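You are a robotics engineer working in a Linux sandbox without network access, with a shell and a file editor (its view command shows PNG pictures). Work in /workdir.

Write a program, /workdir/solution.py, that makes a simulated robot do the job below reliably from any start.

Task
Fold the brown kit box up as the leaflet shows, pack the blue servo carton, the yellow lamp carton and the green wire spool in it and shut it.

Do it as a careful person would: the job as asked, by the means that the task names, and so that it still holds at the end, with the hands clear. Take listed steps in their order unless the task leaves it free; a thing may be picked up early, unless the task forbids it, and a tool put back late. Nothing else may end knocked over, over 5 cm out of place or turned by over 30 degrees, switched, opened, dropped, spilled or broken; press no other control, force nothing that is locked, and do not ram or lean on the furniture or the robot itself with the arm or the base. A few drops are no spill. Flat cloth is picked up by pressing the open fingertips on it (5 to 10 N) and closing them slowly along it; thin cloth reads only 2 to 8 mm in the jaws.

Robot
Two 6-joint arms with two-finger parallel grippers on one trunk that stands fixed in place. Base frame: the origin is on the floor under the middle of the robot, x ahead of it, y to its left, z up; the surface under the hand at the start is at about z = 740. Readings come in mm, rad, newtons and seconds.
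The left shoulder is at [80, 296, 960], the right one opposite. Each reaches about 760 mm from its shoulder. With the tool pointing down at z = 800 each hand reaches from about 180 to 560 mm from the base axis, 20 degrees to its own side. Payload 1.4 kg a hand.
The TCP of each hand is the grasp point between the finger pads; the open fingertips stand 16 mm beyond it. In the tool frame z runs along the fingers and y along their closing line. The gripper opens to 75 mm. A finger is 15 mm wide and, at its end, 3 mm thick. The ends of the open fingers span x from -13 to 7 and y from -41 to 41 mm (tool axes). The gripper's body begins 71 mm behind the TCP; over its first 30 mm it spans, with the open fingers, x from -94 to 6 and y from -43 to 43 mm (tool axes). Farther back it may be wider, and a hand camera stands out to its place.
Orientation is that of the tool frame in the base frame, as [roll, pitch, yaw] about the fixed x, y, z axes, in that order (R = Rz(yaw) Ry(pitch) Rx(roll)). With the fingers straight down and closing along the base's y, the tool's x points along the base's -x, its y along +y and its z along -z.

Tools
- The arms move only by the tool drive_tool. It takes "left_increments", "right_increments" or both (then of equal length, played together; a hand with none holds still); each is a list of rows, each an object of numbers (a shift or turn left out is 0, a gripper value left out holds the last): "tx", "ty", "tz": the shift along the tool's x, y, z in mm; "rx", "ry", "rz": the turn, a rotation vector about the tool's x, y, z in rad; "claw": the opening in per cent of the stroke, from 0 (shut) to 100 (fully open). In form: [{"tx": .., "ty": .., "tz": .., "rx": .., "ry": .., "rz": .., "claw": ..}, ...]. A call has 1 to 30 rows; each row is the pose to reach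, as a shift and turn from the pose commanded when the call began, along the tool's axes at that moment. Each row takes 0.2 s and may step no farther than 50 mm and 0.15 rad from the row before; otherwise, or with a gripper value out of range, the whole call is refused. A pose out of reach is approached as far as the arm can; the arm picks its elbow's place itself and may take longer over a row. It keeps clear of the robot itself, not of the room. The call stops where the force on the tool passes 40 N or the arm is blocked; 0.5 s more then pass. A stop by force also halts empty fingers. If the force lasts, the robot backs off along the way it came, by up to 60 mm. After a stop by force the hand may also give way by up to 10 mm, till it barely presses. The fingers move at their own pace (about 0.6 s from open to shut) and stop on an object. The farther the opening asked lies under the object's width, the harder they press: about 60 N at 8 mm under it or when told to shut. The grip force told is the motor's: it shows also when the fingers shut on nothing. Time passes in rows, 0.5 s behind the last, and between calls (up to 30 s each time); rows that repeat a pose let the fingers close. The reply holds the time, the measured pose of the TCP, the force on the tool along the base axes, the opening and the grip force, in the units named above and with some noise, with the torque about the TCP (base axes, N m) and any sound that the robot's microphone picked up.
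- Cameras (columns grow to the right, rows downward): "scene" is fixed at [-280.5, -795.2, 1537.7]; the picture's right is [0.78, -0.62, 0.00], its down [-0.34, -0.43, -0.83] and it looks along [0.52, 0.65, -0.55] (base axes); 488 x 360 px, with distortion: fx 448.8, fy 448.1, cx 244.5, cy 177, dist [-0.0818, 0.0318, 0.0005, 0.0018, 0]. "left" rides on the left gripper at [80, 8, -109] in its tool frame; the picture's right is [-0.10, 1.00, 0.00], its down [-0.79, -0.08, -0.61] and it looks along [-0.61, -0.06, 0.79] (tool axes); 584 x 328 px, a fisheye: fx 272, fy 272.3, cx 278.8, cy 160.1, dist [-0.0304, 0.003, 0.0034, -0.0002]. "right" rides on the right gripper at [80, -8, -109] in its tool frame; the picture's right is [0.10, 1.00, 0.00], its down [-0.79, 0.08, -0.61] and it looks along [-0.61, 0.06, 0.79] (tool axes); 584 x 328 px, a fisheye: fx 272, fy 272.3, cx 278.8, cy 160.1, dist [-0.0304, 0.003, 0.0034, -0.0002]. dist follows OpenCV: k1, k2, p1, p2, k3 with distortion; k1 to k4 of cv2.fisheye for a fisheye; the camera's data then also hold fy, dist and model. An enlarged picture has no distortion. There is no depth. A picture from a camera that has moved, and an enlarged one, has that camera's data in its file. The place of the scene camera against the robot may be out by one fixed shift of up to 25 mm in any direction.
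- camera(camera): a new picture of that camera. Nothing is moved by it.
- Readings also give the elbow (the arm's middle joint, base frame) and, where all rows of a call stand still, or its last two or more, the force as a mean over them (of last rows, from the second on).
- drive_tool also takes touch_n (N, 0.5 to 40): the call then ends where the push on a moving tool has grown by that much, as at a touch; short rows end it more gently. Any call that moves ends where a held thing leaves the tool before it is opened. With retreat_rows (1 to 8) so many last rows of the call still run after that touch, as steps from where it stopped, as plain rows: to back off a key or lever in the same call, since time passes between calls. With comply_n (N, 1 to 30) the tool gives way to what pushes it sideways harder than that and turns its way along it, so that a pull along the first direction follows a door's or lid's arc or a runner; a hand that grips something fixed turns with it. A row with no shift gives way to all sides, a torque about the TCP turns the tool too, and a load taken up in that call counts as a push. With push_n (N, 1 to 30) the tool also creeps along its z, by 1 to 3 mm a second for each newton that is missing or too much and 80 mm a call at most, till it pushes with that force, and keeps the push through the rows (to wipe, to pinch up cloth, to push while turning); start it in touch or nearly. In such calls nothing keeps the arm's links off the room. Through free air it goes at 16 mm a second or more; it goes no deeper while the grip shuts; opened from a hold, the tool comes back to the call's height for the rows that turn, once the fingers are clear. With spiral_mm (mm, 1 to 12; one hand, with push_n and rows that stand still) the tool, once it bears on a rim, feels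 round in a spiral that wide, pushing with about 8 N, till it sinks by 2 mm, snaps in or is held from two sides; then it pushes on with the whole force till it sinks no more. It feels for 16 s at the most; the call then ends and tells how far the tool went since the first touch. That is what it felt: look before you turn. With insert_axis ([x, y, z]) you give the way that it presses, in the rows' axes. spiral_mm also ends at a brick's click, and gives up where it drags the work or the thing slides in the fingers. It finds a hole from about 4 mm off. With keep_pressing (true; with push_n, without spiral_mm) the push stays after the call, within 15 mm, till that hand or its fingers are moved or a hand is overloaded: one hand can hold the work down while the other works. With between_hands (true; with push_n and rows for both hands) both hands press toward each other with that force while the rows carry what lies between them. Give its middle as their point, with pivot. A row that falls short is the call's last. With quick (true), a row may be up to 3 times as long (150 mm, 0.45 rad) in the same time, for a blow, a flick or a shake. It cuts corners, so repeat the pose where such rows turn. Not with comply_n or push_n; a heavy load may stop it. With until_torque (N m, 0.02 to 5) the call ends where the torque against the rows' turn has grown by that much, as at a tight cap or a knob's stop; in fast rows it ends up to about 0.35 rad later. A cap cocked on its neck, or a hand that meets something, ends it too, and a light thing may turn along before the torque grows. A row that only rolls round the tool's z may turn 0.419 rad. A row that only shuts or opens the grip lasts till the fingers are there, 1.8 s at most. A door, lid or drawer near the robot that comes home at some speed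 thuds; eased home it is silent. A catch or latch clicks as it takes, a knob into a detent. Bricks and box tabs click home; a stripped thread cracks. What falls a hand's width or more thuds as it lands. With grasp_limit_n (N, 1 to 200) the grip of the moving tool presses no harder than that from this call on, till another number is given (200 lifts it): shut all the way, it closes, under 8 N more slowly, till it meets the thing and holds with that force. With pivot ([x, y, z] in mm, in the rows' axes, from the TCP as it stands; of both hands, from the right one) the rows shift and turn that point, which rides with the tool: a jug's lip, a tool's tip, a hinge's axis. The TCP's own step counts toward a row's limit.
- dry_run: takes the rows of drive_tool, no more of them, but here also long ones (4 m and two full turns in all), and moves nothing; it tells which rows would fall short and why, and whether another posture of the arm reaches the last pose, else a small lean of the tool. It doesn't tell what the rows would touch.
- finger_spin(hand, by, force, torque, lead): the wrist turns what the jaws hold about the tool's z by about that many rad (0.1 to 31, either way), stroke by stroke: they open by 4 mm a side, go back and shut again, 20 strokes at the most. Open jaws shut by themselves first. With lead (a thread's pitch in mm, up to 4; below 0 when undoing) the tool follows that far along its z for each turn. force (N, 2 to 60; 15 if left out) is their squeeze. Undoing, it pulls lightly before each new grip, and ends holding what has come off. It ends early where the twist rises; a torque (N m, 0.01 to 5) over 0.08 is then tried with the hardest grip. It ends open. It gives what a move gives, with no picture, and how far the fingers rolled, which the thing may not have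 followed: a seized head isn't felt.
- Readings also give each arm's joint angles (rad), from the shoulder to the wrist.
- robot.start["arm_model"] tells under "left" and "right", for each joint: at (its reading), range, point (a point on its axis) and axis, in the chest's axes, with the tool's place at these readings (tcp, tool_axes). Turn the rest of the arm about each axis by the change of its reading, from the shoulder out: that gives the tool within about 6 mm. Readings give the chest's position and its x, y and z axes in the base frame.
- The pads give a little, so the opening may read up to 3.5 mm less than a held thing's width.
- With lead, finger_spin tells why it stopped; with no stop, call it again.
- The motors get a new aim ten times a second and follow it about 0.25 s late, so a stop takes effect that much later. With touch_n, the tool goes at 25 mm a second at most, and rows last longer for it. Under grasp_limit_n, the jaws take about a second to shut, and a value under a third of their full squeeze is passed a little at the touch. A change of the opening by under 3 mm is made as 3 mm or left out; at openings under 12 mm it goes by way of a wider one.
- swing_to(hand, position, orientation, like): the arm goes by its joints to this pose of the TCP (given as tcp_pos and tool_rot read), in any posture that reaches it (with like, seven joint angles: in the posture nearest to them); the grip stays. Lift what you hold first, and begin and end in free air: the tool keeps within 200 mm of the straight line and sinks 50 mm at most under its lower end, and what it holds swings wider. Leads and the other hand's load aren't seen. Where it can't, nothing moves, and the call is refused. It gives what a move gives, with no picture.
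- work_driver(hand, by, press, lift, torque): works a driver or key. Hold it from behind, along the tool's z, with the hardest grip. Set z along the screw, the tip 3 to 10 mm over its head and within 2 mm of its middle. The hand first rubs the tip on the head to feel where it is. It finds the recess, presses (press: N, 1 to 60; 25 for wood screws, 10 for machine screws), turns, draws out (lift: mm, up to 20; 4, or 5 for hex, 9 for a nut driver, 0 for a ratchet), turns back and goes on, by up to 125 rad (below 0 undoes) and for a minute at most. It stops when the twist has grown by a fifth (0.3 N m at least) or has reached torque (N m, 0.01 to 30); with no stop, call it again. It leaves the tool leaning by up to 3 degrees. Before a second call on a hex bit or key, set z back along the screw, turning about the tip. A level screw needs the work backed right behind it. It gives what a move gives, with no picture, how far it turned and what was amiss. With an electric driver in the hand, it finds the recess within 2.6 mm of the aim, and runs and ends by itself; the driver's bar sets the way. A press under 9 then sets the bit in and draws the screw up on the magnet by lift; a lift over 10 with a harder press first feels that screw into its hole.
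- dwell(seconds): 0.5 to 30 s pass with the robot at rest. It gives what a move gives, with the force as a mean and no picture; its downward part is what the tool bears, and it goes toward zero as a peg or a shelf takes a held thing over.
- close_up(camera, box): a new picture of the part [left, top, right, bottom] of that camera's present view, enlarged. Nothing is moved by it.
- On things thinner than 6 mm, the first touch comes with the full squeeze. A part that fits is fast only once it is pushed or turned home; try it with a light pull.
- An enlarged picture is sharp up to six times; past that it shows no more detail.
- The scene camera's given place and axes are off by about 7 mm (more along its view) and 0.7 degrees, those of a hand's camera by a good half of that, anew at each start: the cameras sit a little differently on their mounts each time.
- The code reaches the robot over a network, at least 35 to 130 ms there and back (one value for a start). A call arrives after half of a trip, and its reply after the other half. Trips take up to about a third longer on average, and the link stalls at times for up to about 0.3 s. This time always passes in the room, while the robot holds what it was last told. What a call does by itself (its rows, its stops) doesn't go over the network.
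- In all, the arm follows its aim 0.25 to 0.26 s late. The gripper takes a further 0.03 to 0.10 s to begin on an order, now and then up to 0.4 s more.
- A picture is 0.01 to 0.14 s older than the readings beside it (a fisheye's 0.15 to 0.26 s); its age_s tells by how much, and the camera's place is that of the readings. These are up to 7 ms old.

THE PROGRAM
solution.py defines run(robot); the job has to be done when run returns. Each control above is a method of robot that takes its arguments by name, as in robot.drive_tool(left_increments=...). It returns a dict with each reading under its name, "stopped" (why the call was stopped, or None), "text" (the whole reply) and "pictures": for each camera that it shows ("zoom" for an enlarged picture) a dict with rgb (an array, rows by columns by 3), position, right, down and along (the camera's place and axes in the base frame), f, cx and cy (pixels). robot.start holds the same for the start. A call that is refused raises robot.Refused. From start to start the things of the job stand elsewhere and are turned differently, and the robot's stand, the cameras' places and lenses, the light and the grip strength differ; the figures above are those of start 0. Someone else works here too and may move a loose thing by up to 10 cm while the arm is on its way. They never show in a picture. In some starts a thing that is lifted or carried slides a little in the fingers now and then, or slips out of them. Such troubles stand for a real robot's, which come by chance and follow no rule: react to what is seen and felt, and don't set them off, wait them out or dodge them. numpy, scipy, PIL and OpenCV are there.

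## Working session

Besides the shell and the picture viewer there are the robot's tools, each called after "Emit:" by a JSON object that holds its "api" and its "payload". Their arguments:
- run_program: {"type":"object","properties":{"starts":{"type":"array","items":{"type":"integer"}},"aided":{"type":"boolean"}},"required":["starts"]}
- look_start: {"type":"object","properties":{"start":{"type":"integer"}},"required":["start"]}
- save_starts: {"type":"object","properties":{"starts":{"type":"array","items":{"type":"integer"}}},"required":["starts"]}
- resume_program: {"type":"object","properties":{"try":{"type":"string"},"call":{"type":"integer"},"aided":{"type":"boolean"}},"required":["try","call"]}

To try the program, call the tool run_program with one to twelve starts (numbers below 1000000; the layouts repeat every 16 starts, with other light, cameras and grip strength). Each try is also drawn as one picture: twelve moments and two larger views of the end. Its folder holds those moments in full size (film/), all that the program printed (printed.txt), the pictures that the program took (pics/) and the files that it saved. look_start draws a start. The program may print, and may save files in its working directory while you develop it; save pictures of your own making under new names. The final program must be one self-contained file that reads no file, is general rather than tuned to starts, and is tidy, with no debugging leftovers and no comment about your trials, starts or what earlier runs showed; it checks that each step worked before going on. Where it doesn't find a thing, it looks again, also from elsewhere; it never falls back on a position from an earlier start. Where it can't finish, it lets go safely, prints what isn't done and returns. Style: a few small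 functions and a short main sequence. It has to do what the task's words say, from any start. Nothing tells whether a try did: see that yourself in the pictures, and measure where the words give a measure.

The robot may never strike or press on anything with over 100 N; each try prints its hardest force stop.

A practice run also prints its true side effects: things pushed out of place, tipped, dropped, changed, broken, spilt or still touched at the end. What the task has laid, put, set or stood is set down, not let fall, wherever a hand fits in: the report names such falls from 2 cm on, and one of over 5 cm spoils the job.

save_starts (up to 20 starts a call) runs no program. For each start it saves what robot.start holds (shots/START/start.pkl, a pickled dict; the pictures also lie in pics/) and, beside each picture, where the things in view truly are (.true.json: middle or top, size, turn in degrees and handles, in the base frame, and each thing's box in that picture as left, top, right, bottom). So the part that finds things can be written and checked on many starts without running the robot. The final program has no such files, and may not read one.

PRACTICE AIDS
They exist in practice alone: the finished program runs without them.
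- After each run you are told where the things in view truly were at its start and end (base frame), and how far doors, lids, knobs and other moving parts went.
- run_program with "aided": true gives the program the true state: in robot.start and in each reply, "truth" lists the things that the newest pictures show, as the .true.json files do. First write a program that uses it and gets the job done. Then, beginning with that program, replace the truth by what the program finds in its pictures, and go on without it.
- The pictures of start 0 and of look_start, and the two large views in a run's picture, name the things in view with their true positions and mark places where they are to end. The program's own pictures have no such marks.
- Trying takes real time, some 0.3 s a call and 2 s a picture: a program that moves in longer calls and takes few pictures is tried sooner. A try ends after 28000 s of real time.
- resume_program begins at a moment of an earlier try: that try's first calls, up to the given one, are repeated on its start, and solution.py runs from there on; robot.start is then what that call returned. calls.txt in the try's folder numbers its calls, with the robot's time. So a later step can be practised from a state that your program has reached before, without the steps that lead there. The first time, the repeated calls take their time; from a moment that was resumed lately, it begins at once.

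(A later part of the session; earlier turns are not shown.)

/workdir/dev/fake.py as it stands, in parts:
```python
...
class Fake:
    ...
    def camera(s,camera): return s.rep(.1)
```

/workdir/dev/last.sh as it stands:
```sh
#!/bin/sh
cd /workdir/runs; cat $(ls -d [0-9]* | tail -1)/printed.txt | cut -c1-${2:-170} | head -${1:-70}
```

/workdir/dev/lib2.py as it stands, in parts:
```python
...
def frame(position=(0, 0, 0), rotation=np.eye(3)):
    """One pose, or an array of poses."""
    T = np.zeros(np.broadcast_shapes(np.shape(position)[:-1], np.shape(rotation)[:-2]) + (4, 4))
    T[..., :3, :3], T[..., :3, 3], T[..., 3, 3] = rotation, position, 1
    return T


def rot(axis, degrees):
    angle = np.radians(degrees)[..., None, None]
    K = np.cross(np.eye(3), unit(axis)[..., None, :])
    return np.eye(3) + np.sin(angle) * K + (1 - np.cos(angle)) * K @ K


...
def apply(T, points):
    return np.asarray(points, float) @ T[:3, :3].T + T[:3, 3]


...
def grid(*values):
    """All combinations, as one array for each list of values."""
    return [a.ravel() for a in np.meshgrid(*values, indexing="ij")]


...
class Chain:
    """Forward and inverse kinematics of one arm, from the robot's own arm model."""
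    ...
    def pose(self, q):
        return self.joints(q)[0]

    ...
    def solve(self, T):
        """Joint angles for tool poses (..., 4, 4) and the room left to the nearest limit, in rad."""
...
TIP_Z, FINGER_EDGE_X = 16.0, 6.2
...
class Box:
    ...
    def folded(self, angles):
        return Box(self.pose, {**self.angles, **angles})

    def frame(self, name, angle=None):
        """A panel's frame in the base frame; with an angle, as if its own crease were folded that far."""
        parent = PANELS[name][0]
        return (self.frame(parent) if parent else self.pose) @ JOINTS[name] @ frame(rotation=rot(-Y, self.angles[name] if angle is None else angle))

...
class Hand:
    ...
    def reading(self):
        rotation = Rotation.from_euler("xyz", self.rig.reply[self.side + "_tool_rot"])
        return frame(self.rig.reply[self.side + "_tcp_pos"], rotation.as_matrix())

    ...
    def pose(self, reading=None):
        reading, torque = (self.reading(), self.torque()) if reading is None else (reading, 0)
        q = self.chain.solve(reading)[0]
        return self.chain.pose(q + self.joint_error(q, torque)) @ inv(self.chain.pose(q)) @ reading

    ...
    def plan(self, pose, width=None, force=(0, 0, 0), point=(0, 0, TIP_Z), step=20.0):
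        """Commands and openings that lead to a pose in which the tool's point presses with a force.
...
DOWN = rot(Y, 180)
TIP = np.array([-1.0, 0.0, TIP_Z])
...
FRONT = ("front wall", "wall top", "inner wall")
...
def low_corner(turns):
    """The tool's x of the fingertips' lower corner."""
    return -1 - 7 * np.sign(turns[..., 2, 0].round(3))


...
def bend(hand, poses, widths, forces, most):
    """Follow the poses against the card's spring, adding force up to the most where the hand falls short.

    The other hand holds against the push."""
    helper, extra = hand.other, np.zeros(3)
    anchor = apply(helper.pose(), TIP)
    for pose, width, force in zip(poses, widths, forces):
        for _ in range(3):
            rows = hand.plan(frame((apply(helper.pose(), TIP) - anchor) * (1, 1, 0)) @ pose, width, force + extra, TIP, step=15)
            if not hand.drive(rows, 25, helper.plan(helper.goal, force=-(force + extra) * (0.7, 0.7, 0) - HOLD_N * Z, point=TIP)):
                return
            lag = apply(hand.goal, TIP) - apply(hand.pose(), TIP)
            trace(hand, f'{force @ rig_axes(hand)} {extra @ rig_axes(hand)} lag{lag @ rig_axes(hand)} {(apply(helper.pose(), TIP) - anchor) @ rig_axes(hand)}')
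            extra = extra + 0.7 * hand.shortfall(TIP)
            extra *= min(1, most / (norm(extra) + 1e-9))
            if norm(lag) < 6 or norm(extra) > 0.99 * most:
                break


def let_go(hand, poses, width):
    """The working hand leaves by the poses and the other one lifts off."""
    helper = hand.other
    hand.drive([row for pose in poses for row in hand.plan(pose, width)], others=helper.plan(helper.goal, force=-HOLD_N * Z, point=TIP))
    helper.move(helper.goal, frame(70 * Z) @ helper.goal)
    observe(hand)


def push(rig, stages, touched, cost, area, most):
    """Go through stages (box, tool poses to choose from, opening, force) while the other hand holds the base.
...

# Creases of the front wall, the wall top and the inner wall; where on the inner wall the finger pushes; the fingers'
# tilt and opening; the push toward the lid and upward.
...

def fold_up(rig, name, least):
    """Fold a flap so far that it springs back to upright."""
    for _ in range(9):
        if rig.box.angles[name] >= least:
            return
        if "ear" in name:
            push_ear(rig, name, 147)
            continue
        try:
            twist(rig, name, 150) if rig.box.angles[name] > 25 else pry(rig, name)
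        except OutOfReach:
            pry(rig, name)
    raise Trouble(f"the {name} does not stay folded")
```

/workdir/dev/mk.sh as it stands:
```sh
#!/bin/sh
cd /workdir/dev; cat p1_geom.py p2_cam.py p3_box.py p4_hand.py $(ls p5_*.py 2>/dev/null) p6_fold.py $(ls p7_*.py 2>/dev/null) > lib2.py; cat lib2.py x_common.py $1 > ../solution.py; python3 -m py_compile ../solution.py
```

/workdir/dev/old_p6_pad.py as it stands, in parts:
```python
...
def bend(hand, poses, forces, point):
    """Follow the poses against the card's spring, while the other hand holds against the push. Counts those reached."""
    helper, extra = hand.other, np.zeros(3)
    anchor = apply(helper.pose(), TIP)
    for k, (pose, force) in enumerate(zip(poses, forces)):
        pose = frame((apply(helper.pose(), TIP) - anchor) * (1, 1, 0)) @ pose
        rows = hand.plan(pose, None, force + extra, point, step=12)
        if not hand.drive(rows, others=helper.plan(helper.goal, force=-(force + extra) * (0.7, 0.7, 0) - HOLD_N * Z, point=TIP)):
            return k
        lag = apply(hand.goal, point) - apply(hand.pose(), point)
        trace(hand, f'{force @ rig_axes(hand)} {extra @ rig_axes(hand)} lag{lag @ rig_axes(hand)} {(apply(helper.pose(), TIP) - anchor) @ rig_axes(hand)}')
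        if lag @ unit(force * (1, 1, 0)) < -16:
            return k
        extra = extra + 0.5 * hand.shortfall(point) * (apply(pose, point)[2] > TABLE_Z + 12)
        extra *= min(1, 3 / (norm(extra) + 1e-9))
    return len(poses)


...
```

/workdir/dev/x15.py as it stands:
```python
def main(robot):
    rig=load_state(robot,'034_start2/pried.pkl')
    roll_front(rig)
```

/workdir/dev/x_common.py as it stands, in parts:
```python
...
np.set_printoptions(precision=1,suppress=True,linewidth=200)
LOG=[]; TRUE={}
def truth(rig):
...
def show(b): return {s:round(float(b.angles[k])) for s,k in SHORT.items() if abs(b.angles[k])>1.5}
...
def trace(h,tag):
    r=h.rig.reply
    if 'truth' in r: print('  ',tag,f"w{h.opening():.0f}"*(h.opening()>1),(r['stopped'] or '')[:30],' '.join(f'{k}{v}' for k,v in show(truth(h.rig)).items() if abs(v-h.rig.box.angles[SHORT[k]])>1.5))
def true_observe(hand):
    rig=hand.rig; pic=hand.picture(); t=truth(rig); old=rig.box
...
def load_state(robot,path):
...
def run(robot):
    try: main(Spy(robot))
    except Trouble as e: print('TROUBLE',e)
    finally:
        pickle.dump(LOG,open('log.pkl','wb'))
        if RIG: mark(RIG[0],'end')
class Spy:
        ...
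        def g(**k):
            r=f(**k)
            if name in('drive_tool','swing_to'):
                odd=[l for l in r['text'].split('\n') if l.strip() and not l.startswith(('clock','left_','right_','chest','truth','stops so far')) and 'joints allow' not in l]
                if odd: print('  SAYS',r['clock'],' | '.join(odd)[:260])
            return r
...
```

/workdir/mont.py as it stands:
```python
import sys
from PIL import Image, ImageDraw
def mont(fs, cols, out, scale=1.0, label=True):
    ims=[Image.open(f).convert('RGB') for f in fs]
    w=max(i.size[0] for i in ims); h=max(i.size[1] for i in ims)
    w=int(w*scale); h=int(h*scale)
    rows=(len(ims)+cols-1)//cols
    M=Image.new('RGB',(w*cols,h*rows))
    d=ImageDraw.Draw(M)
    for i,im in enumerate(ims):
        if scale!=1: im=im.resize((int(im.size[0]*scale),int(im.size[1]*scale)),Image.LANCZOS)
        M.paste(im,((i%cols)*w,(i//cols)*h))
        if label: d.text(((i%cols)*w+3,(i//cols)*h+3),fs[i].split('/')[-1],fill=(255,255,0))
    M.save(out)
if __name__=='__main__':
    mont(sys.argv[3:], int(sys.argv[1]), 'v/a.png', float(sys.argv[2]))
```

```bash
cd /workdir/dev
python3 - <<'E'
s=open('p6_fold.py').read()
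old=s[s.index('# Creases of the front wall'):s.index('def fold_up')]
new='''# Creases of the front wall, the wall top and the inner wall; where the leading fingertip is, from the front wall's crease
# toward the lid and upward; the fingers' tilt and opening; the push toward the lid and upward.
ROLL_OVER = (((0, 26, 2), (-112, 7), 36, 0, (0, 0)), ((0, 26, 2), (-86, 7), 36, 0, (0, 0)),
             ((8, 35, 4), (-68, 22), 36, 0, (1, 0.7)), ((18, 47, 8), (-56, 42), 36, 0, (1.5, 0.7)),
             ((35, 52, 9), (-38, 54), 38, 0, (2, 0.3)), ((55, 50, 7), (-22, 56), 40, 0, (2.3, -0.5)),
             ((68, 30, 3), (-17, 41), 43, 0, (3, -0.5)), ((80, 28, 2), (-8, 39), 45, 0, (3.5, 0)),
             ((90, 28, 2), (-1.5, 40), 46, 0, (4, 0)), ((90, 30, 2), (-1, 49), 47, 13, (3.5, 0.5)),
             ((90, 40, 3), (5, 58), 48, 25, (3, -0.5)), ((90, 52, 6), (14, 62), 48, 29, (2.5, -1.5)),
             ((90, 62, 8), (23, 61), 42, 33, (2.5, -2)), ((90, 76, 11), (31, 53), 28, 36, (2.5, -4)),
             ((90, 90, 18), (36, 41), 15, 39, (2, -6)), ((90, 90, 36), (35, 31), 7, 37, (1, -7)),
             ((90, 90, 50), (31, 24), 3, 32, (0.5, -7)), ((90, 90, 64), (24, 18), 0, 25, (0, -7)),
             ((90, 90, 78), (16, 14), 0, 17, (0, -5)), ((90, 90, 90), (3, 12), 0, 0, (0, -3)))


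def roll_front(rig):
    """Push the front wall up, roll its top over the ears and squeeze the inner wall down into its slots."""
    along, lean, side = grid((-15, 0, 15), np.arange(-32, 33, 4), (1, -1))
    stages = []
    for angles, (y, z), tilt, width, force in ROLL_OVER:
        turns = rot(X, tilt) @ rot(Y, lean) @ rot(Z, 90 + 90 * side) @ DOWN
        tips = np.c_[low_corner(turns), -side * (width / 2 + 3 * (sum(angles) < 170)), 0 * side + TIP_Z]
        poses = rig.box.pose @ frame((0, y - 81.5, z) + np.multiply.outer(along, X), turns) @ frame(-tips)
        stages.append((rig.box.folded(dict(zip(FRONT, angles))), poses, width, rig.box.pose[:3, :3] @ (0, *force)))
    hand, path = push(rig, stages, [*FRONT[::-1], "table", "right front ear", "left front ear"], abs(lean) / 80 + abs(along) / 100, ((-25, 0), (25, 60)), 8)
    let_go(hand, [path[-1], path[-1], frame(90 * Z) @ path[-1]], 40)
    print('->', show(rig.box))


'''
s=s.replace(old,new).replace("extra + 0.7 * hand.shortfall","extra + 0.5 * hand.shortfall").replace("for _ in range(3):\n            rows = hand.plan(frame((apply(helper","for _ in range(2):\n            rows = hand.plan(frame((apply(helper")
open('p6_fold.py','w').write(s)
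E
./mk.sh x15.py; python3 - <<'E'
import sys; sys.path.insert(0,'/workdir/dev')
from lib2 import *
for side in (1,-1):
    t=rot(X,40)@rot(Y,0)@rot(Z,90+90*side)@DOWN
    print(t.round(2), t@np.array([0,-side*10,0]))
E
```

```text
[[ 1.   -0.   -0.  ]
 [-0.   -0.77  0.64]
 [-0.   -0.64 -0.77]] [1.22464680e-15 7.66044443e+00 6.42787610e+00]
[[-1.    0.    0.  ]
 [ 0.    0.77  0.64]
 [-0.    0.64 -0.77]] [0.         7.66044443 6.4278761 ]
```

Emit:
{"api": "resume_program", "payload": {"try": "034_start2", "call": 262, "aided": true}}

```text
start 2: the program ran to its end; ended at 518 s after 35 calls; force stops 0; side effects: none; picture: runs/036_start2/film.png
truly, at the start (base frame, mm): brown kit box middle [414.0, -106.0, 741.0], turned -162.0 degrees; blue servo carton middle [397.0, 198.0, 751.0], turned -97.0 degrees; brown kit box inside top [414.0, -108.0, 743.0], turned -162.0 degrees; yellow lamp carton middle [583.0, 174.0, 750.0], turned 151.0 degrees; green wire spool middle [484.0, 276.0, 751.0], turned 77.0 degrees; brown kit box right front ear middle [271.0, -38.0, 741.0], turned to -0.0 degrees (shut 90.0, open 0.0); brown kit box right side middle [303.0, -141.0, 741.0], turned to 0.0 degrees (shut 90.0, open 0.0); brown kit box front wall middle [382.0, -5.0, 741.0], turned to -0.0 degrees (shut 90.0, open 0.0); brown kit box wall top middle [374.0, 21.0, 741.0], turned to -0.0 degrees (shut 90.0, open 0.0); brown kit box inner wall middle [366.0, 47.0, 741.0], turned to 0.0 degrees (shut 90.0, open 0.0); brown kit box right back ear middle [335.0, -241.0, 741.0], turned to 0.0 degrees (shut 90.0, open 0.0); brown kit box back wall middle [446.0, -207.0, 741.0], turned to -0.0 degrees (shut 90.0, open 0.0); brown kit box left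 front ear middle [492.0, 31.0, 741.0], turned to -0.0 degrees (shut 90.0, open 0.0); brown kit box left side middle [524.0, -71.0, 741.0], turned to 0.0 degrees (shut 90.0, open 0.0); brown kit box right lid wing middle [376.0, -338.0, 741.0], turned to 0.0 degrees (shut 90.0, open 0.0); brown kit box left back ear middle [556.0, -172.0, 741.0], turned to 0.0 degrees (shut 90.0, open 0.0)
truly, at the end (base frame, mm): brown kit box middle [402.0, -156.0, 741.0], turned -153.0 degrees; blue servo carton middle [397.0, 198.0, 751.0], turned -97.0 degrees; brown kit box inside top [403.0, -157.0, 743.0], turned -153.0 degrees; yellow lamp carton middle [583.0, 174.0, 750.0], turned 151.0 degrees; green wire spool middle [484.0, 276.0, 751.0], turned 77.0 degrees; brown kit box inner wall middle [354.0, -60.0, 806.0], turned to 2.8 degrees (shut 90.0, open 0.0); brown kit box wall top middle [351.0, -54.0, 780.0], turned to 54.8 degrees (shut 90.0, open 0.0); brown kit box left back ear middle [502.0, -199.0, 770.0], turned to 78.2 degrees (shut 90.0, open 0.0); brown kit box right back ear middle [376.0, -262.0, 770.0], turned to 78.4 degrees (shut 90.0, open 0.0); brown kit box back wall middle [449.0, -250.0, 742.0], turned to 0.1 degrees (shut 90.0, open 0.0); brown kit box left front ear middle [425.0, -50.0, 771.0], turned to 79.1 degrees (shut 90.0, open 0.0); brown kit box front wall middle [358.0, -68.0, 759.0], turned to 47.1 degrees (shut 90.0, open 0.0); brown kit box right front ear middle [303.0, -111.0, 771.0], turned to 78.3 degrees (shut 90.0, open 0.0); brown kit box left side middle [488.0, -113.0, 765.0], turned to 78.2 degrees (shut 90.0, open 0.0); brown kit box right side middle [315.0, -199.0, 765.0], turned to 77.9 degrees (shut 90.0, open 0.0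); brown kit box lid middle [494.0, -340.0, 742.0], turned to -0.1 degrees (shut 90.0, open 0.0)
truly, parts that move: brown kit box right front ear turns from 90 (shut) to 0 (open) degrees: -0 at the start, -0 to 134.7 on the way, 78.3 at the end; brown kit box right side turns from 90 (shut) to 0 (open) degrees: 0 at the start, 0 to 91.8 on the way, 77.9 at the end; brown kit box front wall turns from 90 (shut) to 0 (open) degrees: -0 at the start, -0.1 to 84.2 on the way, 47.1 at the end; brown kit box wall top turns from 90 (shut) to 0 (open) degrees: -0 at the start, -0 to 93.5 on the way, 54.8 at the end; brown kit box inner wall turns from 90 (shut) to 0 (open) degrees: 0 at the start, 0 to 10.6 on the way, 2.8 at the end; brown kit box right back ear turns from 90 (shut) to 0 (open) degrees: 0 at the start, 0 to 78.5 on the way, 78.4 at the end; brown kit box back wall turns from 90 (shut) to 0 (open) degrees: -0 at the start, -0 to 0.1 on the way, 0.1 at the end; brown kit box left front ear turns from 90 (shut) to 0 (open) degrees: -0 at the start, -0 to 128.1 on the way, 79.1 at the end
.7] [-0.2 -0.3  0.3] lag[-0.5  4.9  1. ] [-0.3 -0.9 -0.2]   wt41 iw7
   [-0.   1.5  0.7] [-0.   1.  -0.7] lag[-0.4  2.   3.3] [-1.2 -1.9  0.2]   fw12 wt46 iw8
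   [-0.   2.   0.3] [-0.1  0.7 -0.1] lag[-1.8  7.9  6.5] [-1.2 -2.1  0.2]   fw19 wt57 iw10
   [-0.   2.   0.3] [-0.   1.4 -0.2] lag[-1.7  2.8  2.4] [-1.4 -2.2  0.1]   fw23 wt59 iw10
   [-0.   2.3 -0.5] [-0.1  1.6 -0.1] lag[-1.1 -2.7 -4.3] [-1.5 -2.3  0.1]   fw43 wt64 iw11 ls74 lfe70
   [-0.   3.  -0.5] [-0.2  1.8 -0.7] lag[  0.7 -19.9 -24.6] [-1.3 -2.7 -0. ]   fw63 wt64 iw10 rfe80 ls72 lfe80
   [-0.   3.  -0.5] [-0.5  1.5 -2.5] lag[  2.8 -19.7 -24.6] [-1.4 -2.6 -0. ]   fw63 wt64 iw10 rfe80 ls72 lfe80
   [-0.   3.5  0. ] [-0.6  1.3 -4.4] lag[  1.1 -20.8 -25.9] [-1.5 -2.5  0. ]   fw71 wt68 iw10 rfe94 ls73 lfe91
   [-0.   3.5  0. ] [-0.9  0.7 -6. ] lag[  2.6 -21.5 -25.8] [-1.6 -2.4  0. ]   fw72 wt68 iw10 rfe94 ls73 lfe92
   [-0.  4.  0.] [-1.1 -0.2 -7.4] lag[  2.4 -19.4 -24.9] [-1.7 -2.4  0. ]   fw76 wt68 iw10 rfe101 ls73 lfe98
   [-0.   3.5  0.5] [-1.1 -0.6 -7.9] lag[  3.4 -18.5 -24.1] [-1.6 -2.  -0.1] w12  fw64 wt77 iw10 rs72 rfe92 ls75 lfe89
   [-0.   3.  -0.5] [-1.  -0.9 -7.9] lag[  3.5 -17.1 -22.7] [-1.4 -1.7 -0.1] w25  fw60 wt83 iw10 rs74 rfe92 lfe89
   [-0.   2.5 -1.5] [-0.9 -1.1 -7.9] lag[  1.3 -12.4 -19.9] [-1.1 -1.2 -0.2] w29  fw61 wt87 iw9 rs76 rfe98 lfe94
   [-0.   2.5 -2. ] [-0.8 -0.4 -8. ] lag[  0.6 -15.2 -20. ] [-1.1 -1.4 -0.3] w32  fw69 wt89 iw9 rs79 rfe111 ls81 lfe106
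   [-0.   2.5 -4. ] [-0.8 -0.5 -7.9] lag[  2.4 -20.3 -18.5] [-0.9 -1.5 -0.3] w35  fw78 wt90 iw8 rs85 rfe126 ls86 lfe120
   [-0.  2. -6.] [-0.8 -1.2 -7.9] lag[  3.2 -27.2 -23.1] [-0.8 -1.1 -0.3] w39  fw84 wt92 iw7 rs92 rfe135 ls91 lfe128
   [-0.  1. -7.] [-0.6 -1.7 -7.8] lag[  2.7 -26.4 -27. ] [-0.6 -0.2 -0.3] w36  fw84 wt92 iw7 rs92 rfe135 ls91 lfe128
   [-0.   0.5 -7. ] [-0.4 -1.7 -7.8] lag[  1.6 -25.1 -30.9] [-0.5  0.3 -0.1] w31  fw84 wt92 iw6 rs92 rfe135 ls91 lfe127
   [ 0.  0. -7.] [-0.2 -1.5 -7.8] lag[  0.2 -22.9 -32.9] [-0.5  0.4 -0.1] w24  fw84 wt93 iw6 rs92 rfe134 ls91 lfe127
   [ 0.  0. -5.] [-0.1 -1.3 -7.9] lag[  2.2 -24.6 -37.8] [-0.4 -0.2 -0.2] w17  fw84 wt93 iw6 rs92 rfe134 ls91 lfe127
   [ 0.  0. -3.] [ 0.1 -1.1 -7.9] lag[  0.7 -21.  -38.9] [-0.1 -0.  -0.4]   fw84 wt94 iw6 rs92 rfe134 ls91 lfe125
inner wall left [[1.0, -0.0, -0.0], [-0.0, 0.59, -0.81], [-14.0, -205.33, 18.18]] hold [-1.9 49.8  5. ]
-> {'fw': 47, 'wt': 55, 'iw': 3, 'rs': 78, 'rfe': 78, 'rbe': 78, 'ls': 78, 'lfe': 79, 'lbe': 78}
MARK end 518.1
```

```bash
cd /workdir; dev/last.sh 60 170 | head -14
```

```text
team 0.05
   [0. 0. 0.] [0. 0. 0.] lag[-2.3  0.7  1. ] [-0.  -0.1  0. ]   
   [0. 0. 0.] [-0.2 -0.3  0.3] lag[ 0.6 -0.4 -0.3] [-0.2  0.1  0.1]   
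   [-0.   1.   0.7] [-0.2 -0.3  0.3] lag[-0.5  4.9  1. ] [-0.3 -0.9 -0.2]   wt41 iw7
   [-0.   1.5  0.7] [-0.   1.  -0.7] lag[-0.4  2.   3.3] [-1.2 -1.9  0.2]   fw12 wt46 iw8
   [-0.   2.   0.3] [-0.1  0.7 -0.1] lag[-1.8  7.9  6.5] [-1.2 -2.1  0.2]   fw19 wt57 iw10
   [-0.   2.   0.3] [-0.   1.4 -0.2] lag[-1.7  2.8  2.4] [-1.4 -2.2  0.1]   fw23 wt59 iw10
   [-0.   2.3 -0.5] [-0.1  1.6 -0.1] lag[-1.1 -2.7 -4.3] [-1.5 -2.3  0.1]   fw43 wt64 iw11 ls74 lfe70
   [-0.   3.  -0.5] [-0.2  1.8 -0.7] lag[  0.7 -19.9 -24.6] [-1.3 -2.7 -0. ]   fw63 wt64 iw10 rfe80 ls72 lfe80
   [-0.   3.  -0.5] [-0.5  1.5 -2.5] lag[  2.8 -19.7 -24.6] [-1.4 -2.6 -0. ]   fw63 wt64 iw10 rfe80 ls72 lfe80
   [-0.   3.5  0. ] [-0.6  1.3 -4.4] lag[  1.1 -20.8 -25.9] [-1.5 -2.5  0. ]   fw71 wt68 iw10 rfe94 ls73 lfe91
   [-0.   3.5  0. ] [-0.9  0.7 -6. ] lag[  2.6 -21.5 -25.8] [-1.6 -2.4  0. ]   fw72 wt68 iw10 rfe94 ls73 lfe92
   [-0.  4.  0.] [-1.1 -0.2 -7.4] lag[  2.4 -19.4 -24.9] [-1.7 -2.4  0. ]   fw76 wt68 iw10 rfe101 ls73 lfe98
   [-0.   3.5  0.5] [-1.1 -0.6 -7.9] lag[  3.4 -18.5 -24.1] [-1.6 -2.  -0.1] w12  fw64 wt77 iw10 rs72 rfe92 ls75 lfe89
```

```bash
cd /workdir; tail -30 runs/036_start2/calls.txt | cut -c1-260; ls runs/036_start2; grep -n "joints allow" -r runs/*/printed.txt | head -5 | cut -c1-400
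```

```text
268 484.5 s camera
269 486.0 s drive_tool
270 486.8 s drive_tool
271 487.8 s drive_tool
272 489.0 s drive_tool
273 490.0 s drive_tool
274 491.0 s drive_tool
275 492.0 s drive_tool
276 493.0 s drive_tool
277 494.0 s drive_tool
278 495.0 s drive_tool
279 496.0 s drive_tool
280 497.1 s drive_tool
281 498.1 s drive_tool
282 499.4 s drive_tool
283 500.5 s drive_tool
284 502.0 s drive_tool
285 503.0 s drive_tool
286 504.2 s drive_tool
287 505.8 s drive_tool
288 506.8 s drive_tool
289 508.1 s drive_tool
290 509.5 s drive_tool
291 510.5 s drive_tool
292 511.5 s drive_tool
293 513.9 s drive_tool
294 515.7 s drive_tool
295 516.8 s dwell
296 516.9 s camera
297 518.1 s dwell
calls.txt
end.pkl
film
film.png
log.pkl
pics
printed.txt
solution.py
runs/003_start1/printed.txt:38:right joints allow a turn about the tool's z of: [1.571, -2.443]
runs/003_start1/printed.txt:40:chest axes: [[1.0, 0.0, 0.0], [0.0, 1.0, 0.0], [0.0, 0.0, 1.0]] dict_keys([]) dict_keys(['stopped', 'text', 'clock', 'left_tcp_pos', 'left_tool_rot', 'left_force', 'left_torque', 'left_gripper_width', 'left_gripper_force', 'left_joint angles', 'left_elbow', 'right_tcp_pos', 'right_tool_rot', 'right_force', 'right_torque', 'right_gripper_width', 'right_gripper_force',
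runs/029_start2/printed.txt:1:  SAYS 46.6 right joints allow a turn about the tool's z of: [0.524, -3.665]
runs/029_start2/printed.txt:2:  SAYS 49.3 right joints allow a turn about the tool's z of: [0.524, -3.665]
runs/029_start2/printed.txt:3:  SAYS 54.8 left joints allow a turn about the tool's z of: [0.0, -2.094]
```

```bash
cd /workdir/dev; python3 - <<'E'
s=open('x_common.py').read()
s=s.replace("""    r=h.rig.reply
    if 'truth' in r: print(""","""    r=h.rig.reply
    TRACE.append(dict(tag=tag,side=h.side,reply={k:v for k,v in r.items() if k!='pictures'},box=h.rig.box.pose,hands=[dict(command=g.command,goal=g.goal,load=g.load,lead=g.lead,pose=g.pose(),reading=g.reading(),width=g.width) for g in h.rig.hands]))
    if 'truth' in r: print(""")
s=s.replace("LOG=[]; TRUE={}","LOG=[]; TRUE={}; TRACE=[]").replace("pickle.dump(LOG,open('log.pkl','wb'))","pickle.dump(LOG,open('log.pkl','wb')); pickle.dump(TRACE,open('trace.pkl','wb'))")
open('x_common.py','w').write(s)
E
cat > x15.py <<'E'
def main(robot):
    rig=load_state(robot,'034_start2/pried.pkl')
    global ROLL_OVER, trace
    ROLL_OVER=ROLL_OVER[:8]
    t0=trace; n=[0]
    def trace(h,tag):
        t0(h,tag); n[0]+=1
        if n[0] in (7,9,11):
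            for c in ('left','right'): robot.camera(camera=c)
    roll_front(rig)
E
./mk.sh x15.py
```

```text
(no output)
```

Emit:
{"api": "resume_program", "payload": {"try": "034_start2", "call": 262, "aided": true}}

```text
start 2: the program ran to its end; ended at 503 s after 30 calls; force stops 0; side effects: none; picture: runs/037_start2/film.png
truly, at the start (base frame, mm): brown kit box middle [414.0, -106.0, 741.0], turned -162.0 degrees; blue servo carton middle [397.0, 198.0, 751.0], turned -97.0 degrees; brown kit box inside top [414.0, -108.0, 743.0], turned -162.0 degrees; yellow lamp carton middle [583.0, 174.0, 750.0], turned 151.0 degrees; green wire spool middle [484.0, 276.0, 751.0], turned 77.0 degrees; brown kit box right front ear middle [271.0, -38.0, 741.0], turned to -0.0 degrees (shut 90.0, open 0.0); brown kit box right side middle [303.0, -141.0, 741.0], turned to 0.0 degrees (shut 90.0, open 0.0); brown kit box front wall middle [382.0, -5.0, 741.0], turned to -0.0 degrees (shut 90.0, open 0.0); brown kit box wall top middle [374.0, 21.0, 741.0], turned to -0.0 degrees (shut 90.0, open 0.0); brown kit box inner wall middle [366.0, 47.0, 741.0], turned to 0.0 degrees (shut 90.0, open 0.0); brown kit box right back ear middle [335.0, -241.0, 741.0], turned to 0.0 degrees (shut 90.0, open 0.0); brown kit box back wall middle [446.0, -207.0, 741.0], turned to -0.0 degrees (shut 90.0, open 0.0); brown kit box left front ear middle [492.0, 31.0, 741.0], turned to -0.0 degrees (shut 90.0, open 0.0); brown kit box left side middle [524.0, -71.0, 741.0], turned to 0.0 degrees (shut 90.0, open 0.0); brown kit box right lid wing middle [376.0, -338.0, 741.0], turned to 0.0 degrees (shut 90.0, open 0.0); brown kit box left back ear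 middle [556.0, -172.0, 741.0], turned to 0.0 degrees (shut 90.0, open 0.0)
truly, at the end (base frame, mm): brown kit box middle [402.0, -156.0, 741.0], turned -153.0 degrees; blue servo carton middle [397.0, 198.0, 751.0], turned -97.0 degrees; brown kit box inside top [402.0, -157.0, 743.0], turned -153.0 degrees; yellow lamp carton middle [583.0, 174.0, 750.0], turned 151.0 degrees; green wire spool middle [484.0, 276.0, 751.0], turned 77.0 degrees; brown kit box inner wall middle [343.0, -38.0, 794.0], turned to 2.6 degrees (shut 90.0, open 0.0); brown kit box right back ear middle [374.0, -263.0, 772.0], turned to 78.4 degrees (shut 90.0, open 0.0); brown kit box left back ear middle [504.0, -198.0, 771.0], turned to 78.2 degrees (shut 90.0, open 0.0); brown kit box back wall middle [449.0, -250.0, 742.0], turned to 0.1 degrees (shut 90.0, open 0.0); brown kit box wall top middle [346.0, -44.0, 768.0], turned to 45.3 degrees (shut 90.0, open 0.0); brown kit box left front ear middle [427.0, -50.0, 772.0], turned to 79.1 degrees (shut 90.0, open 0.0); brown kit box front wall middle [356.0, -64.0, 753.0], turned to 28.2 degrees (shut 90.0, open 0.0); brown kit box right side middle [313.0, -200.0, 765.0], turned to 72.7 degrees (shut 90.0, open 0.0); brown kit box left side middle [489.0, -112.0, 765.0], turned to 75.0 degrees (shut 90.0, open 0.0); brown kit box right front ear middle [300.0, -113.0, 773.0], turned to 78.3 degrees (shut 90.0, open 0.0); brown kit box lid middle [494.0, -340.0, 742.0], turned to -0.1 degrees (shut 90.0, open 0.0)
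truly, parts that move: brown kit box right front ear turns from 90 (shut) to 0 (open) degrees: -0 at the start, -0 to 92 on the way, 78.3 at the end; brown kit box right side turns from 90 (shut) to 0 (open) degrees: 0 at the start, 0 to 72.7 on the way, 72.7 at the end; brown kit box front wall turns from 90 (shut) to 0 (open) degrees: -0 at the start, -0.1 to 58.8 on the way, 28.2 at the end; brown kit box wall top turns from 90 (shut) to 0 (open) degrees: -0 at the start, -0 to 81.8 on the way, 45.3 at the end; brown kit box inner wall turns from 90 (shut) to 0 (open) degrees: 0 at the start, 0 to 10.3 on the way, 2.6 at the end; brown kit box right back ear turns from 90 (shut) to 0 (open) degrees: 0 at the start, 0 to 78.5 on the way, 78.4 at the end; brown kit box back wall turns from 90 (shut) to 0 (open) degrees: -0 at the start, -0 to 0.1 on the way, 0.1 at the end; brown kit box left front ear turns from 90 (shut) to 0 (open) degrees: -0 at the start, -0 to 89.5 on the way, 79.1 at the end
team 0.6
   [0. 0. 0.] [0. 0. 0.] lag[-2.   0.8  0.8] [0. 0. 0.]   
   [0. 0. 0.] [-0.2 -0.2  0.2] lag[ 0.4  0.1 -0.3] [ 0.3  0.3 -0.2]   
   [-0.   1.   0.7] [-0.2 -0.   0.1] lag[-0.1  1.6 -1.4] [-0.1 -0.3 -0.1]   fw4 wt44 iw7
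   [-0.   1.5  0.7] [ 0.   0.6 -0.5] lag[-0.4 -0.4  3.2] [-0.4 -1.8  0.1]   fw14 wt48 iw8
   [-0.   2.   0.3] [-0.2 -0.1  0.3] lag[-1.   8.5  7.7] [-0.5 -1.8 -0.1]   fw20 wt54 iw9
   [-0.   2.   0.3] [-0.   0.7  0.6] lag[-1.2  3.6  2.5] [-0.4 -2.  -0.1]   fw26 wt54 iw9
   [-0.   2.3 -0.5] [-0.   1.1  0.5] lag[-0.1 -6.5 -7.9] [-0.6 -2.  -0. ]   fw50 wt57 iw10 ls73 lfe74
   [-0.   2.3 -0.5] [-0.2  0.7  0. ] lag[ 0.3 -7.5 -8.5] [-0.6 -2.  -0.1]   fw51 wt55 iw10 ls73 lfe74
   [-0.   3.  -0.5] [-0.3  0.2 -0.5] lag[  0.8 -12.8 -21.4] [-0.7 -2.1 -0.1]   fw56 wt68 iw10 ls73 lfe77
   [-0.   3.  -0.5] [-0.2  0.4 -2.6] lag[  0.6 -11.6 -16.2] [-0.7 -2.2  0. ]   fw50 wt81 iw10 rfe79 ls73 lfe77
   [-0.   3.5  0. ] [-0.3  0.  -3.9] lag[  0.2 -10.4 -19.3] [-0.8 -2.2  0. ]   fw58 wt82 iw10 rfe91 ls73 lfe88
   [-0.   3.5  0. ] [-0.3  0.4 -5.8] lag[  0.  -10.9 -19.5] [-0.6 -2.  -0.2]   fw59 wt82 iw10 rfe92 ls73 lfe90
inner wall left [[0.96, -0.16, 0.22], [0.28, 0.57, -0.78], [-11.72, -206.26, 19.46]] hold [-1.8 58.7  5. ]
-> {'fw': 28, 'wt': 45, 'iw': 3, 'rs': 73, 'rfe': 78, 'rbe': 78, 'ls': 75, 'lfe': 79, 'lbe': 78}
MARK end 502.9
```

```bash
cd /workdir/dev; cat > tr.py <<'E'
import sys,pickle; sys.path.insert(0,'/workdir/dev')
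from lib2 import *
np.set_printoptions(precision=1,suppress=True,linewidth=220)
run=sys.argv[1]; T=pickle.load(open(f'/workdir/runs/{run}/trace.pkl','rb'))
ds,B,cs,*rest=pickle.load(open(f'/workdir/runs/{run}/end.pkl','rb'))
ch=[]
for c in cs: k=Chain.__new__(Chain); k.__dict__.update(c); ch.append(k)
for t in T:
    i=t['side']=='right'; h=t['hands'][i]; c=ch[i]; r=t['reply']
    qc,qr,qg,qp=[c.solve(h[k])[0] for k in('command','reading','goal','pose')]
    Bi=inv(t['box'])
    print(r['clock'],'tip',apply(Bi@h['pose'],TIP)+(0,81.5,0),'lagq(mrad)',1000*(qc-qr),'load',1000*h['load']/np.array([80,80,80,10,10,10]),'F',np.array(r[t['side']+'_force'])@t['box'][:3,:3],'q',qr.round(1))
E
python3 tr.py 037_start2; ls ../runs/037_start2/pics; cd ..; python3 mont.py 2 1 $(ls runs/037_start2/pics/*.png | sed -n 2,7p)
```

```text
485.3 tip [  -6.3 -116.3    6. ] lagq(mrad) [ 0.   5.6 -3.2  0.5 -3.5 -1.8] load [0. 0. 0. 0. 0. 0.] F [-0.1  0.   0.6] q [ 0.5  0.7  2.2 -0.   1.   1. ]
486.3 tip [ -8.6 -89.7   7.1] lagq(mrad) [ 4.   3.7 -1.8 -1.9  8.3  6.3] load [-1.3 -1.1 -0.5 -1.2  0.8  0. ] F [ 0.2 -0.1  0. ] q [ 0.5  0.7  2.1 -0.   1.   1. ]
487.6 tip [ -7.9 -72.8  23.2] lagq(mrad) [  6.5  -5.1 -18.  -19.7  -5.9   5.3] load [  0.6  -6.1  -6.6 -22.6 -10.4   5.4] F [-0.1 -2.2 -0.8] q [0.5 0.7 2.  0.1 1.  1.1]
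488.6 tip [ -8.  -59.4  38.6] lagq(mrad) [  4.2 -19.2 -13.6 -26.1  -9.4   2.8] load [  3.2  -4.7  -8.9 -36.2  -8.5   7.7] F [ 1.4 -3.  -1.5] q [0.5 0.7 2.  0.1 1.  1.1]
489.6 tip [ -7.7 -51.9  46. ] lagq(mrad) [  8.4 -17.5 -20.4 -66.4 -24.8  19.2] load [  1.7  -6.7 -10.  -38.3  -8.2   8.1] F [-1.5 -4.3  1.2] q [0.6 0.7 1.9 0.1 1.  1.1]
490.5 tip [ -7.6 -47.   51.2] lagq(mrad) [  8.6 -18.  -16.3 -72.5 -16.9  17.1] load [  3.6  -9.3 -13.6 -51.9 -15.   11.5] F [ 0.6 -5.4 -0.7] q [0.6 0.7 1.9 0.1 1.  1.1]
491.5 tip [ -8.6 -21.   63.4] lagq(mrad) [  0.5  12.3 -16.2 -43.7  -8.6   1.7] load [  4.7  -6.3 -13.7 -56.8  -4.4  11.4] F [-1.1 -2.4  1.3] q [0.6 0.7 1.9 0.1 1.  1.1]
492.5 tip [ -9.2 -20.1  64.1] lagq(mrad) [  0.5  12.  -10.5 -29.3   9.5  -0.4] load [  3.4  -3.  -10.8 -47.5   3.8   8.7] F [ 1.9 -2.9  1.7] q [0.6 0.7 1.9 0.1 1.  1.1]
493.6 tip [-9.7 -9.7 61.7] lagq(mrad) [ -1.6  30.6   1.9 -16.4  40.3  -1.2] load [  3.   -1.3 -10.5 -44.7  13.7   7.3] F [-0.2 -3.5  5. ] q [ 0.6  0.7  1.9 -0.1  0.9  1.1]
494.6 tip [ -9.6 -11.1  56.5] lagq(mrad) [-1.  29.4  7.2  7.2 63.9 -8.3] load [  3.6   9.8  -4.5 -28.9  37.5   1.7] F [-1.3 -1.5  4.3] q [ 0.6  0.7  1.9 -0.1  0.9  1.1]
495.4 tip [-9.2 -3.3 57.5] lagq(mrad) [ 6.3 39.5  0.5 10.1 84.6 -9.8] load [  3.1  14.   -2.5 -20.6  49.7  -1. ] F [ 0.9 -5.   7.9] q [ 0.6  0.8  1.9 -0.1  0.9  1.2]
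496.5 tip [-9.1 -2.8 57.7] lagq(mrad) [  5.9  48.5   7.5  25.5 108.  -15.8] load [ 3.8 24.1  2.4 -7.5 71.6 -5.8] F [ 0.7 -5.2  8.5] q [ 0.6  0.8  1.9 -0.1  0.9  1.2]
312_left.json
312_left.png
321_left.json
321_left.png
322_right.json
322_right.png
325_left.json
325_left.png
326_right.json
326_right.png
330_left.json
330_left.png
331_right.json
331_right.png
336_left.json
336_left.png
```

View /workdir/v/a.png

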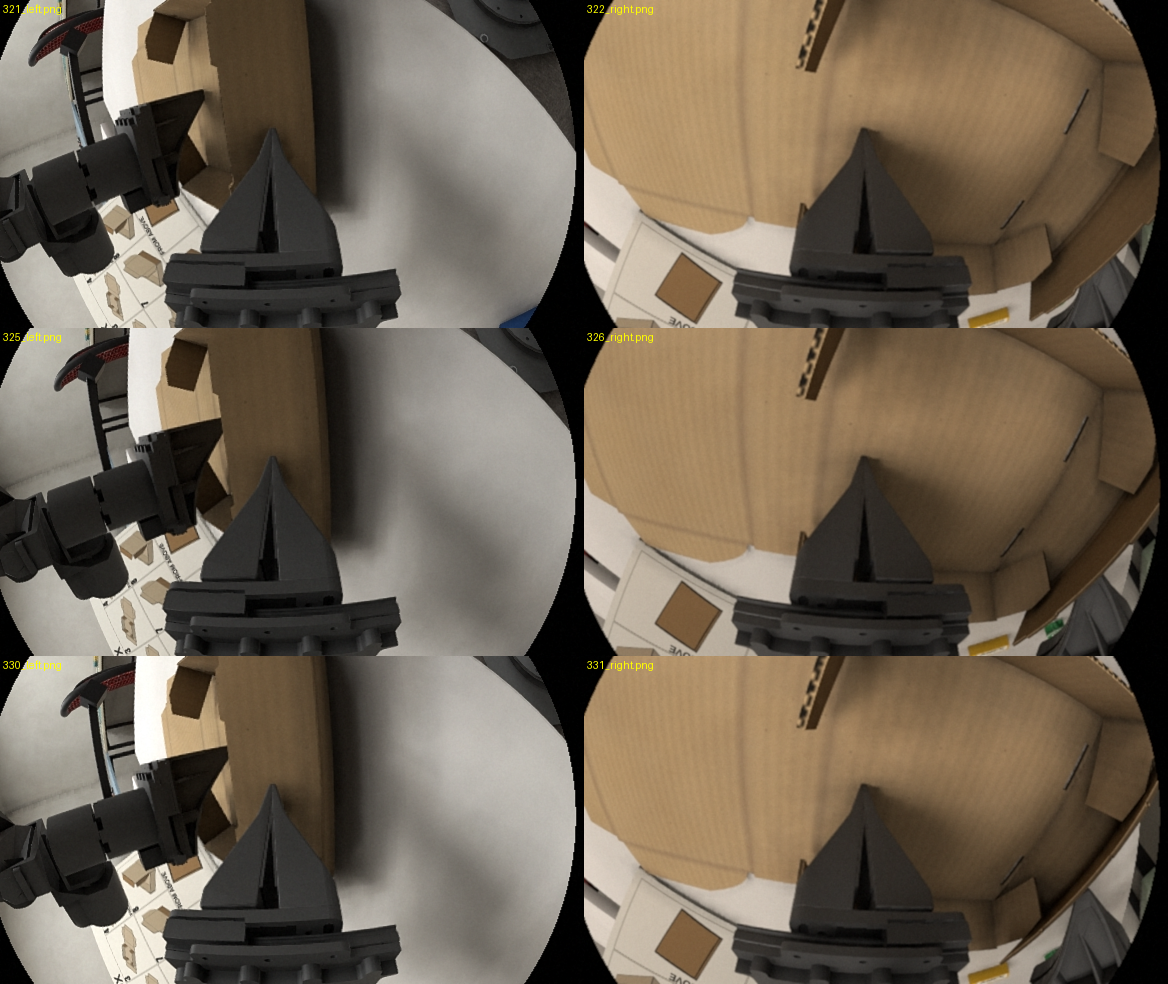

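```bash
cd /workdir/dev; python3 - <<'E'
s=open('p6_fold.py').read()
old=s[s.index('ROLL_OVER = '):s.index('def roll_front')]
new='''ROLL_OVER = (((0, 26, 2), (-112, 7), 42, 0, (0, 0)), ((0, 26, 2), (-84, 8), 42, 0, (0, 0)),
             ((8, 40, 6), (-68, 26), 44, 0, (1.5, 0.7)), ((18, 50, 8), (-55, 46), 46, 0, (2.5, 0.7)),
             ((35, 55, 9), (-33, 62), 50, 25, (2.8, 0.5)), ((50, 58, 10), (-13, 68), 54, 50, (2.3, 0)),
             ((58, 68, 12), (2, 67), 55, 48, (2.3, -1.5)), ((72, 54, 8), (12, 71), 55, 46, (4, -0.5)),
             ((82, 46, 5), (19, 73), 55, 46, (5, 0)), ((90, 42, 4), (25, 73), 54, 46, (5.5, 0)),
             ((90, 56, 8), (31, 65), 42, 44, (4.5, -2)), ((90, 74, 10), (36, 55), 28, 42, (3, -4)),
             ((90, 90, 14), (37, 42), 15, 40, (1.5, -6)), ((90, 90, 36), (35, 31), 7, 37, (1, -8)),
             ((90, 90, 50), (31, 24), 3, 32, (0.5, -8)), ((90, 90, 64), (24, 18), 0, 25, (0, -8)),
             ((90, 90, 78), (16, 14), 0, 17, (0, -6)), ((90, 90, 90), (3, 12), 0, 0, (0, -3)))


'''
s=s.replace(old,new)
open('p6_fold.py','w').write(s)
E
cat > x15.py <<'E'
def main(robot):
    rig=load_state(robot,'034_start2/pried.pkl')
    roll_front(rig)
E
./mk.sh x15.py
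```

```text
(no output)
```

Emit:
{"api": "resume_program", "payload": {"try": "034_start2", "call": 262, "aided": true}}

```text
start 2: the program ran to its end; ended at 518 s after 38 calls; force stops 0; side effects: none; picture: runs/038_start2/film.png
truly, at the start (base frame, mm): brown kit box middle [414.0, -106.0, 741.0], turned -162.0 degrees; blue servo carton middle [397.0, 198.0, 751.0], turned -97.0 degrees; brown kit box inside top [414.0, -108.0, 743.0], turned -162.0 degrees; yellow lamp carton middle [583.0, 174.0, 750.0], turned 151.0 degrees; green wire spool middle [484.0, 276.0, 751.0], turned 77.0 degrees; brown kit box right front ear middle [271.0, -38.0, 741.0], turned to -0.0 degrees (shut 90.0, open 0.0); brown kit box right side middle [303.0, -141.0, 741.0], turned to 0.0 degrees (shut 90.0, open 0.0); brown kit box front wall middle [382.0, -5.0, 741.0], turned to -0.0 degrees (shut 90.0, open 0.0); brown kit box wall top middle [374.0, 21.0, 741.0], turned to -0.0 degrees (shut 90.0, open 0.0); brown kit box inner wall middle [366.0, 47.0, 741.0], turned to 0.0 degrees (shut 90.0, open 0.0); brown kit box right back ear middle [335.0, -241.0, 741.0], turned to 0.0 degrees (shut 90.0, open 0.0); brown kit box back wall middle [446.0, -207.0, 741.0], turned to -0.0 degrees (shut 90.0, open 0.0); brown kit box left front ear middle [492.0, 31.0, 741.0], turned to -0.0 degrees (shut 90.0, open 0.0); brown kit box left side middle [524.0, -71.0, 741.0], turned to 0.0 degrees (shut 90.0, open 0.0); brown kit box right lid wing middle [376.0, -338.0, 741.0], turned to 0.0 degrees (shut 90.0, open 0.0); brown kit box left back ear middle [556.0, -172.0, 741.0], turned to 0.0 degrees (shut 90.0, open 0.0)
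truly, at the end (base frame, mm): brown kit box middle [402.0, -156.0, 741.0], turned -153.0 degrees; blue servo carton middle [397.0, 198.0, 751.0], turned -97.0 degrees; brown kit box inside top [403.0, -157.0, 743.0], turned -153.0 degrees; yellow lamp carton middle [583.0, 174.0, 750.0], turned 151.0 degrees; green wire spool middle [484.0, 276.0, 751.0], turned 77.0 degrees; brown kit box inner wall middle [354.0, -60.0, 810.0], turned to 8.0 degrees (shut 90.0, open 0.0); brown kit box wall top middle [353.0, -57.0, 784.0], turned to 35.8 degrees (shut 90.0, open 0.0); brown kit box left back ear middle [502.0, -199.0, 770.0], turned to 78.2 degrees (shut 90.0, open 0.0); brown kit box right back ear middle [376.0, -262.0, 771.0], turned to 78.4 degrees (shut 90.0, open 0.0); brown kit box back wall middle [449.0, -250.0, 742.0], turned to 0.1 degrees (shut 90.0, open 0.0); brown kit box front wall middle [359.0, -70.0, 761.0], turned to 53.6 degrees (shut 90.0, open 0.0); brown kit box left front ear middle [425.0, -50.0, 771.0], turned to 79.1 degrees (shut 90.0, open 0.0); brown kit box right front ear middle [303.0, -112.0, 771.0], turned to 78.7 degrees (shut 90.0, open 0.0); brown kit box left side middle [488.0, -113.0, 765.0], turned to 78.1 degrees (shut 90.0, open 0.0); brown kit box right side middle [315.0, -199.0, 765.0], turned to 77.7 degrees (shut 90.0, open 0.0); brown kit box lid middle [494.0, -340.0, 742.0], turned to -0.2 degrees (shut 90.0, open 0.0)
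truly, parts that move: brown kit box right front ear turns from 90 (shut) to 0 (open) degrees: -0 at the start, -0 to 121.9 on the way, 78.7 at the end; brown kit box right side turns from 90 (shut) to 0 (open) degrees: 0 at the start, 0 to 81.8 on the way, 77.7 at the end; brown kit box front wall turns from 90 (shut) to 0 (open) degrees: -0 at the start, -0.1 to 94.8 on the way, 53.6 at the end; brown kit box wall top turns from 90 (shut) to 0 (open) degrees: -0 at the start, -0 to 64.1 on the way, 35.8 at the end; brown kit box inner wall turns from 90 (shut) to 0 (open) degrees: 0 at the start, 0 to 22.4 on the way, 8 at the end; brown kit box right back ear turns from 90 (shut) to 0 (open) degrees: 0 at the start, 0 to 78.5 on the way, 78.4 at the end; brown kit box back wall turns from 90 (shut) to 0 (open) degrees: -0 at the start, -0 to 0.2 on the way, 0.1 at the end; brown kit box left front ear turns from 90 (shut) to 0 (open) degrees: -0 at the start, -0 to 121 on the way, 79.1 at the end
 2.9  5.2] [-0.9 -2.2  0.1]   fw14 wt41 iw6
   [-0.   2.8  0.5] [-0.  -0.8  0.7] lag[-0.9 -1.4 -2.5] [-0.7 -1.9  0.2] w24  fw40 wt47 iw7 ls74 lfe69
   [-0.   2.3  0. ] [-0.1 -0.6  0.3] lag[ 1.5 -4.7 -6.9] [-0.9 -1.7  0.2] w50  fw57 wt48 iw8 ls72 lfe77
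   [-0.   2.3  0. ] [-0.1 -0.7 -0.1] lag[ 2.  -5.6 -7.4] [-0.8 -1.7  0.1] w50  fw58 wt48 iw8 ls72 lfe77
   [-0.   2.3 -1.5] [-0.1 -1.1 -0.4] lag[ 1.6 -3.3 -6.9] [-0.5 -1.7 -0.1] w47  fw65 wt54 iw9 rfe79 ls72 lfe80
   [-0.   2.3 -1.5] [ 0.  -0.5 -1.3] lag[ 2.2 -4.8 -7.1] [-0.4 -2.3  0. ] w47  fw65 wt56 iw10 rfe79 ls72 lfe80
   [-0.   4.  -0.5] [ 0.1 -0.7 -1.7] lag[ 1.7 -4.5 -4.3] [-1.1 -2.6  0.4] w47  fw76 wt49 iw8 rfe86 ls72 lfe84
   [-0.   4.  -0.5] [ 0.1 -1.6 -1.4] lag[ 1.6 -4.9 -4.1] [-1.  -2.1  0.5] w47  fw76 wt49 iw8 rfe86 ls72 lfe85
   [-0.  5.  0.] [ 0.1 -2.8 -0.9] lag[ 1.2 -3.  -2.9] [-0.8 -2.2  0.2] w47  fw82 wt44 iw8 rfe93 ls72 lfe91
   [-0.   5.5  0. ] [ 0.1 -3.4 -0.7] lag[ 1.2 -2.8 -2.3] [-0.8 -2.   0.2] w47  fw88 wt43 iw7 rfe100 ls73 lfe98
   [-0.   4.5 -2. ] [ 0.1 -4.1 -0.5] lag[ 1.  -5.5 -5.5] [-0.4 -0.7  0.1] w44  fw94 wt45 iw7 rs72 rfe110 ls75 lfe108
   [-0.   4.5 -2. ] [ 0.1 -4.6 -0.5] lag[ 1.1 -4.1 -5.5] [-0.2 -0.8  0.1] w44  fw94 wt45 iw7 rs72 rfe111 ls75 lfe108
   [-0.  3. -4.] [ 0.2 -4.6 -0.9] lag[ 1.7 -1.1 -7.4] [0.1 0.2 0.1] w42  fw95 wt55 iw11 rs76 rfe117 lfe115
   [-0.  3. -4.] [ 0.3 -3.6 -2.4] lag[ 2.  -0.8 -6.9] [ 0.1 -0.6 -0. ] w41  fw95 wt55 iw12 rs77 rfe118 lfe115
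   [-0.   1.5 -6. ] [ 0.5 -2.7 -3.7] lag[  1.5  -0.2 -18.5] [0.2 0.3 0. ] w41  fw95 wt56 iw15 rs78 rfe119 lfe117
   [-0.   1.5 -6. ] [ 0.7 -1.2 -7. ] lag[  1.2  -0.2 -17.6] [-0.  -0.6  0.2] w41  fw95 wt56 iw16 rs78 rfe120 lfe117
   [-0.  1. -8.] [ 0.7  0.2 -8. ] lag[  0.2  -2.7 -27.6] [-0.4 -1.5  0. ] w38  fw95 wt57 iw19 rs79 rfe120 ls80 lfe118
   [-0.   0.5 -8. ] [ 0.6  1.  -7.9] lag[ -0.   -7.  -33.8] [-0.6 -1.7  0. ] w34  fw94 wt57 iw21 rs80 rfe121 ls80 lfe119
   [ 0.  0. -8.] [ 0.4  1.2 -7.9] lag[ -0.2 -15.3 -38.5] [-0.6 -1.4  0. ] w24  fw94 wt57 iw22 rs80 rfe122 ls81 lfe119
   [ 0.  0. -6.] [ 0.3  0.9 -7.9] lag[  0.4 -22.1 -42.6] [-0.5 -1.5  0. ] w18  fw94 wt60 iw20 rs81 rfe122 ls81 lfe120
   [ 0.  0. -3.] [ 0.3  0.5 -8. ] lag[  1.2 -26.  -44.4] [-0.5 -1.1  0.1]   fw94 wt64 iw16 rs82 rfe121 ls82 lfe121
inner wall left [[1.0, 0.0, -0.0], [-0.0, 0.67, -0.74], [-14.0, -206.44, 16.88]] hold [-1.9 49.8  5. ]
-> {'fw': 54, 'wt': 36, 'iw': 8, 'rs': 78, 'rfe': 79, 'rbe': 78, 'ls': 78, 'lfe': 79, 'lbe': 78}
MARK end 518.3
```

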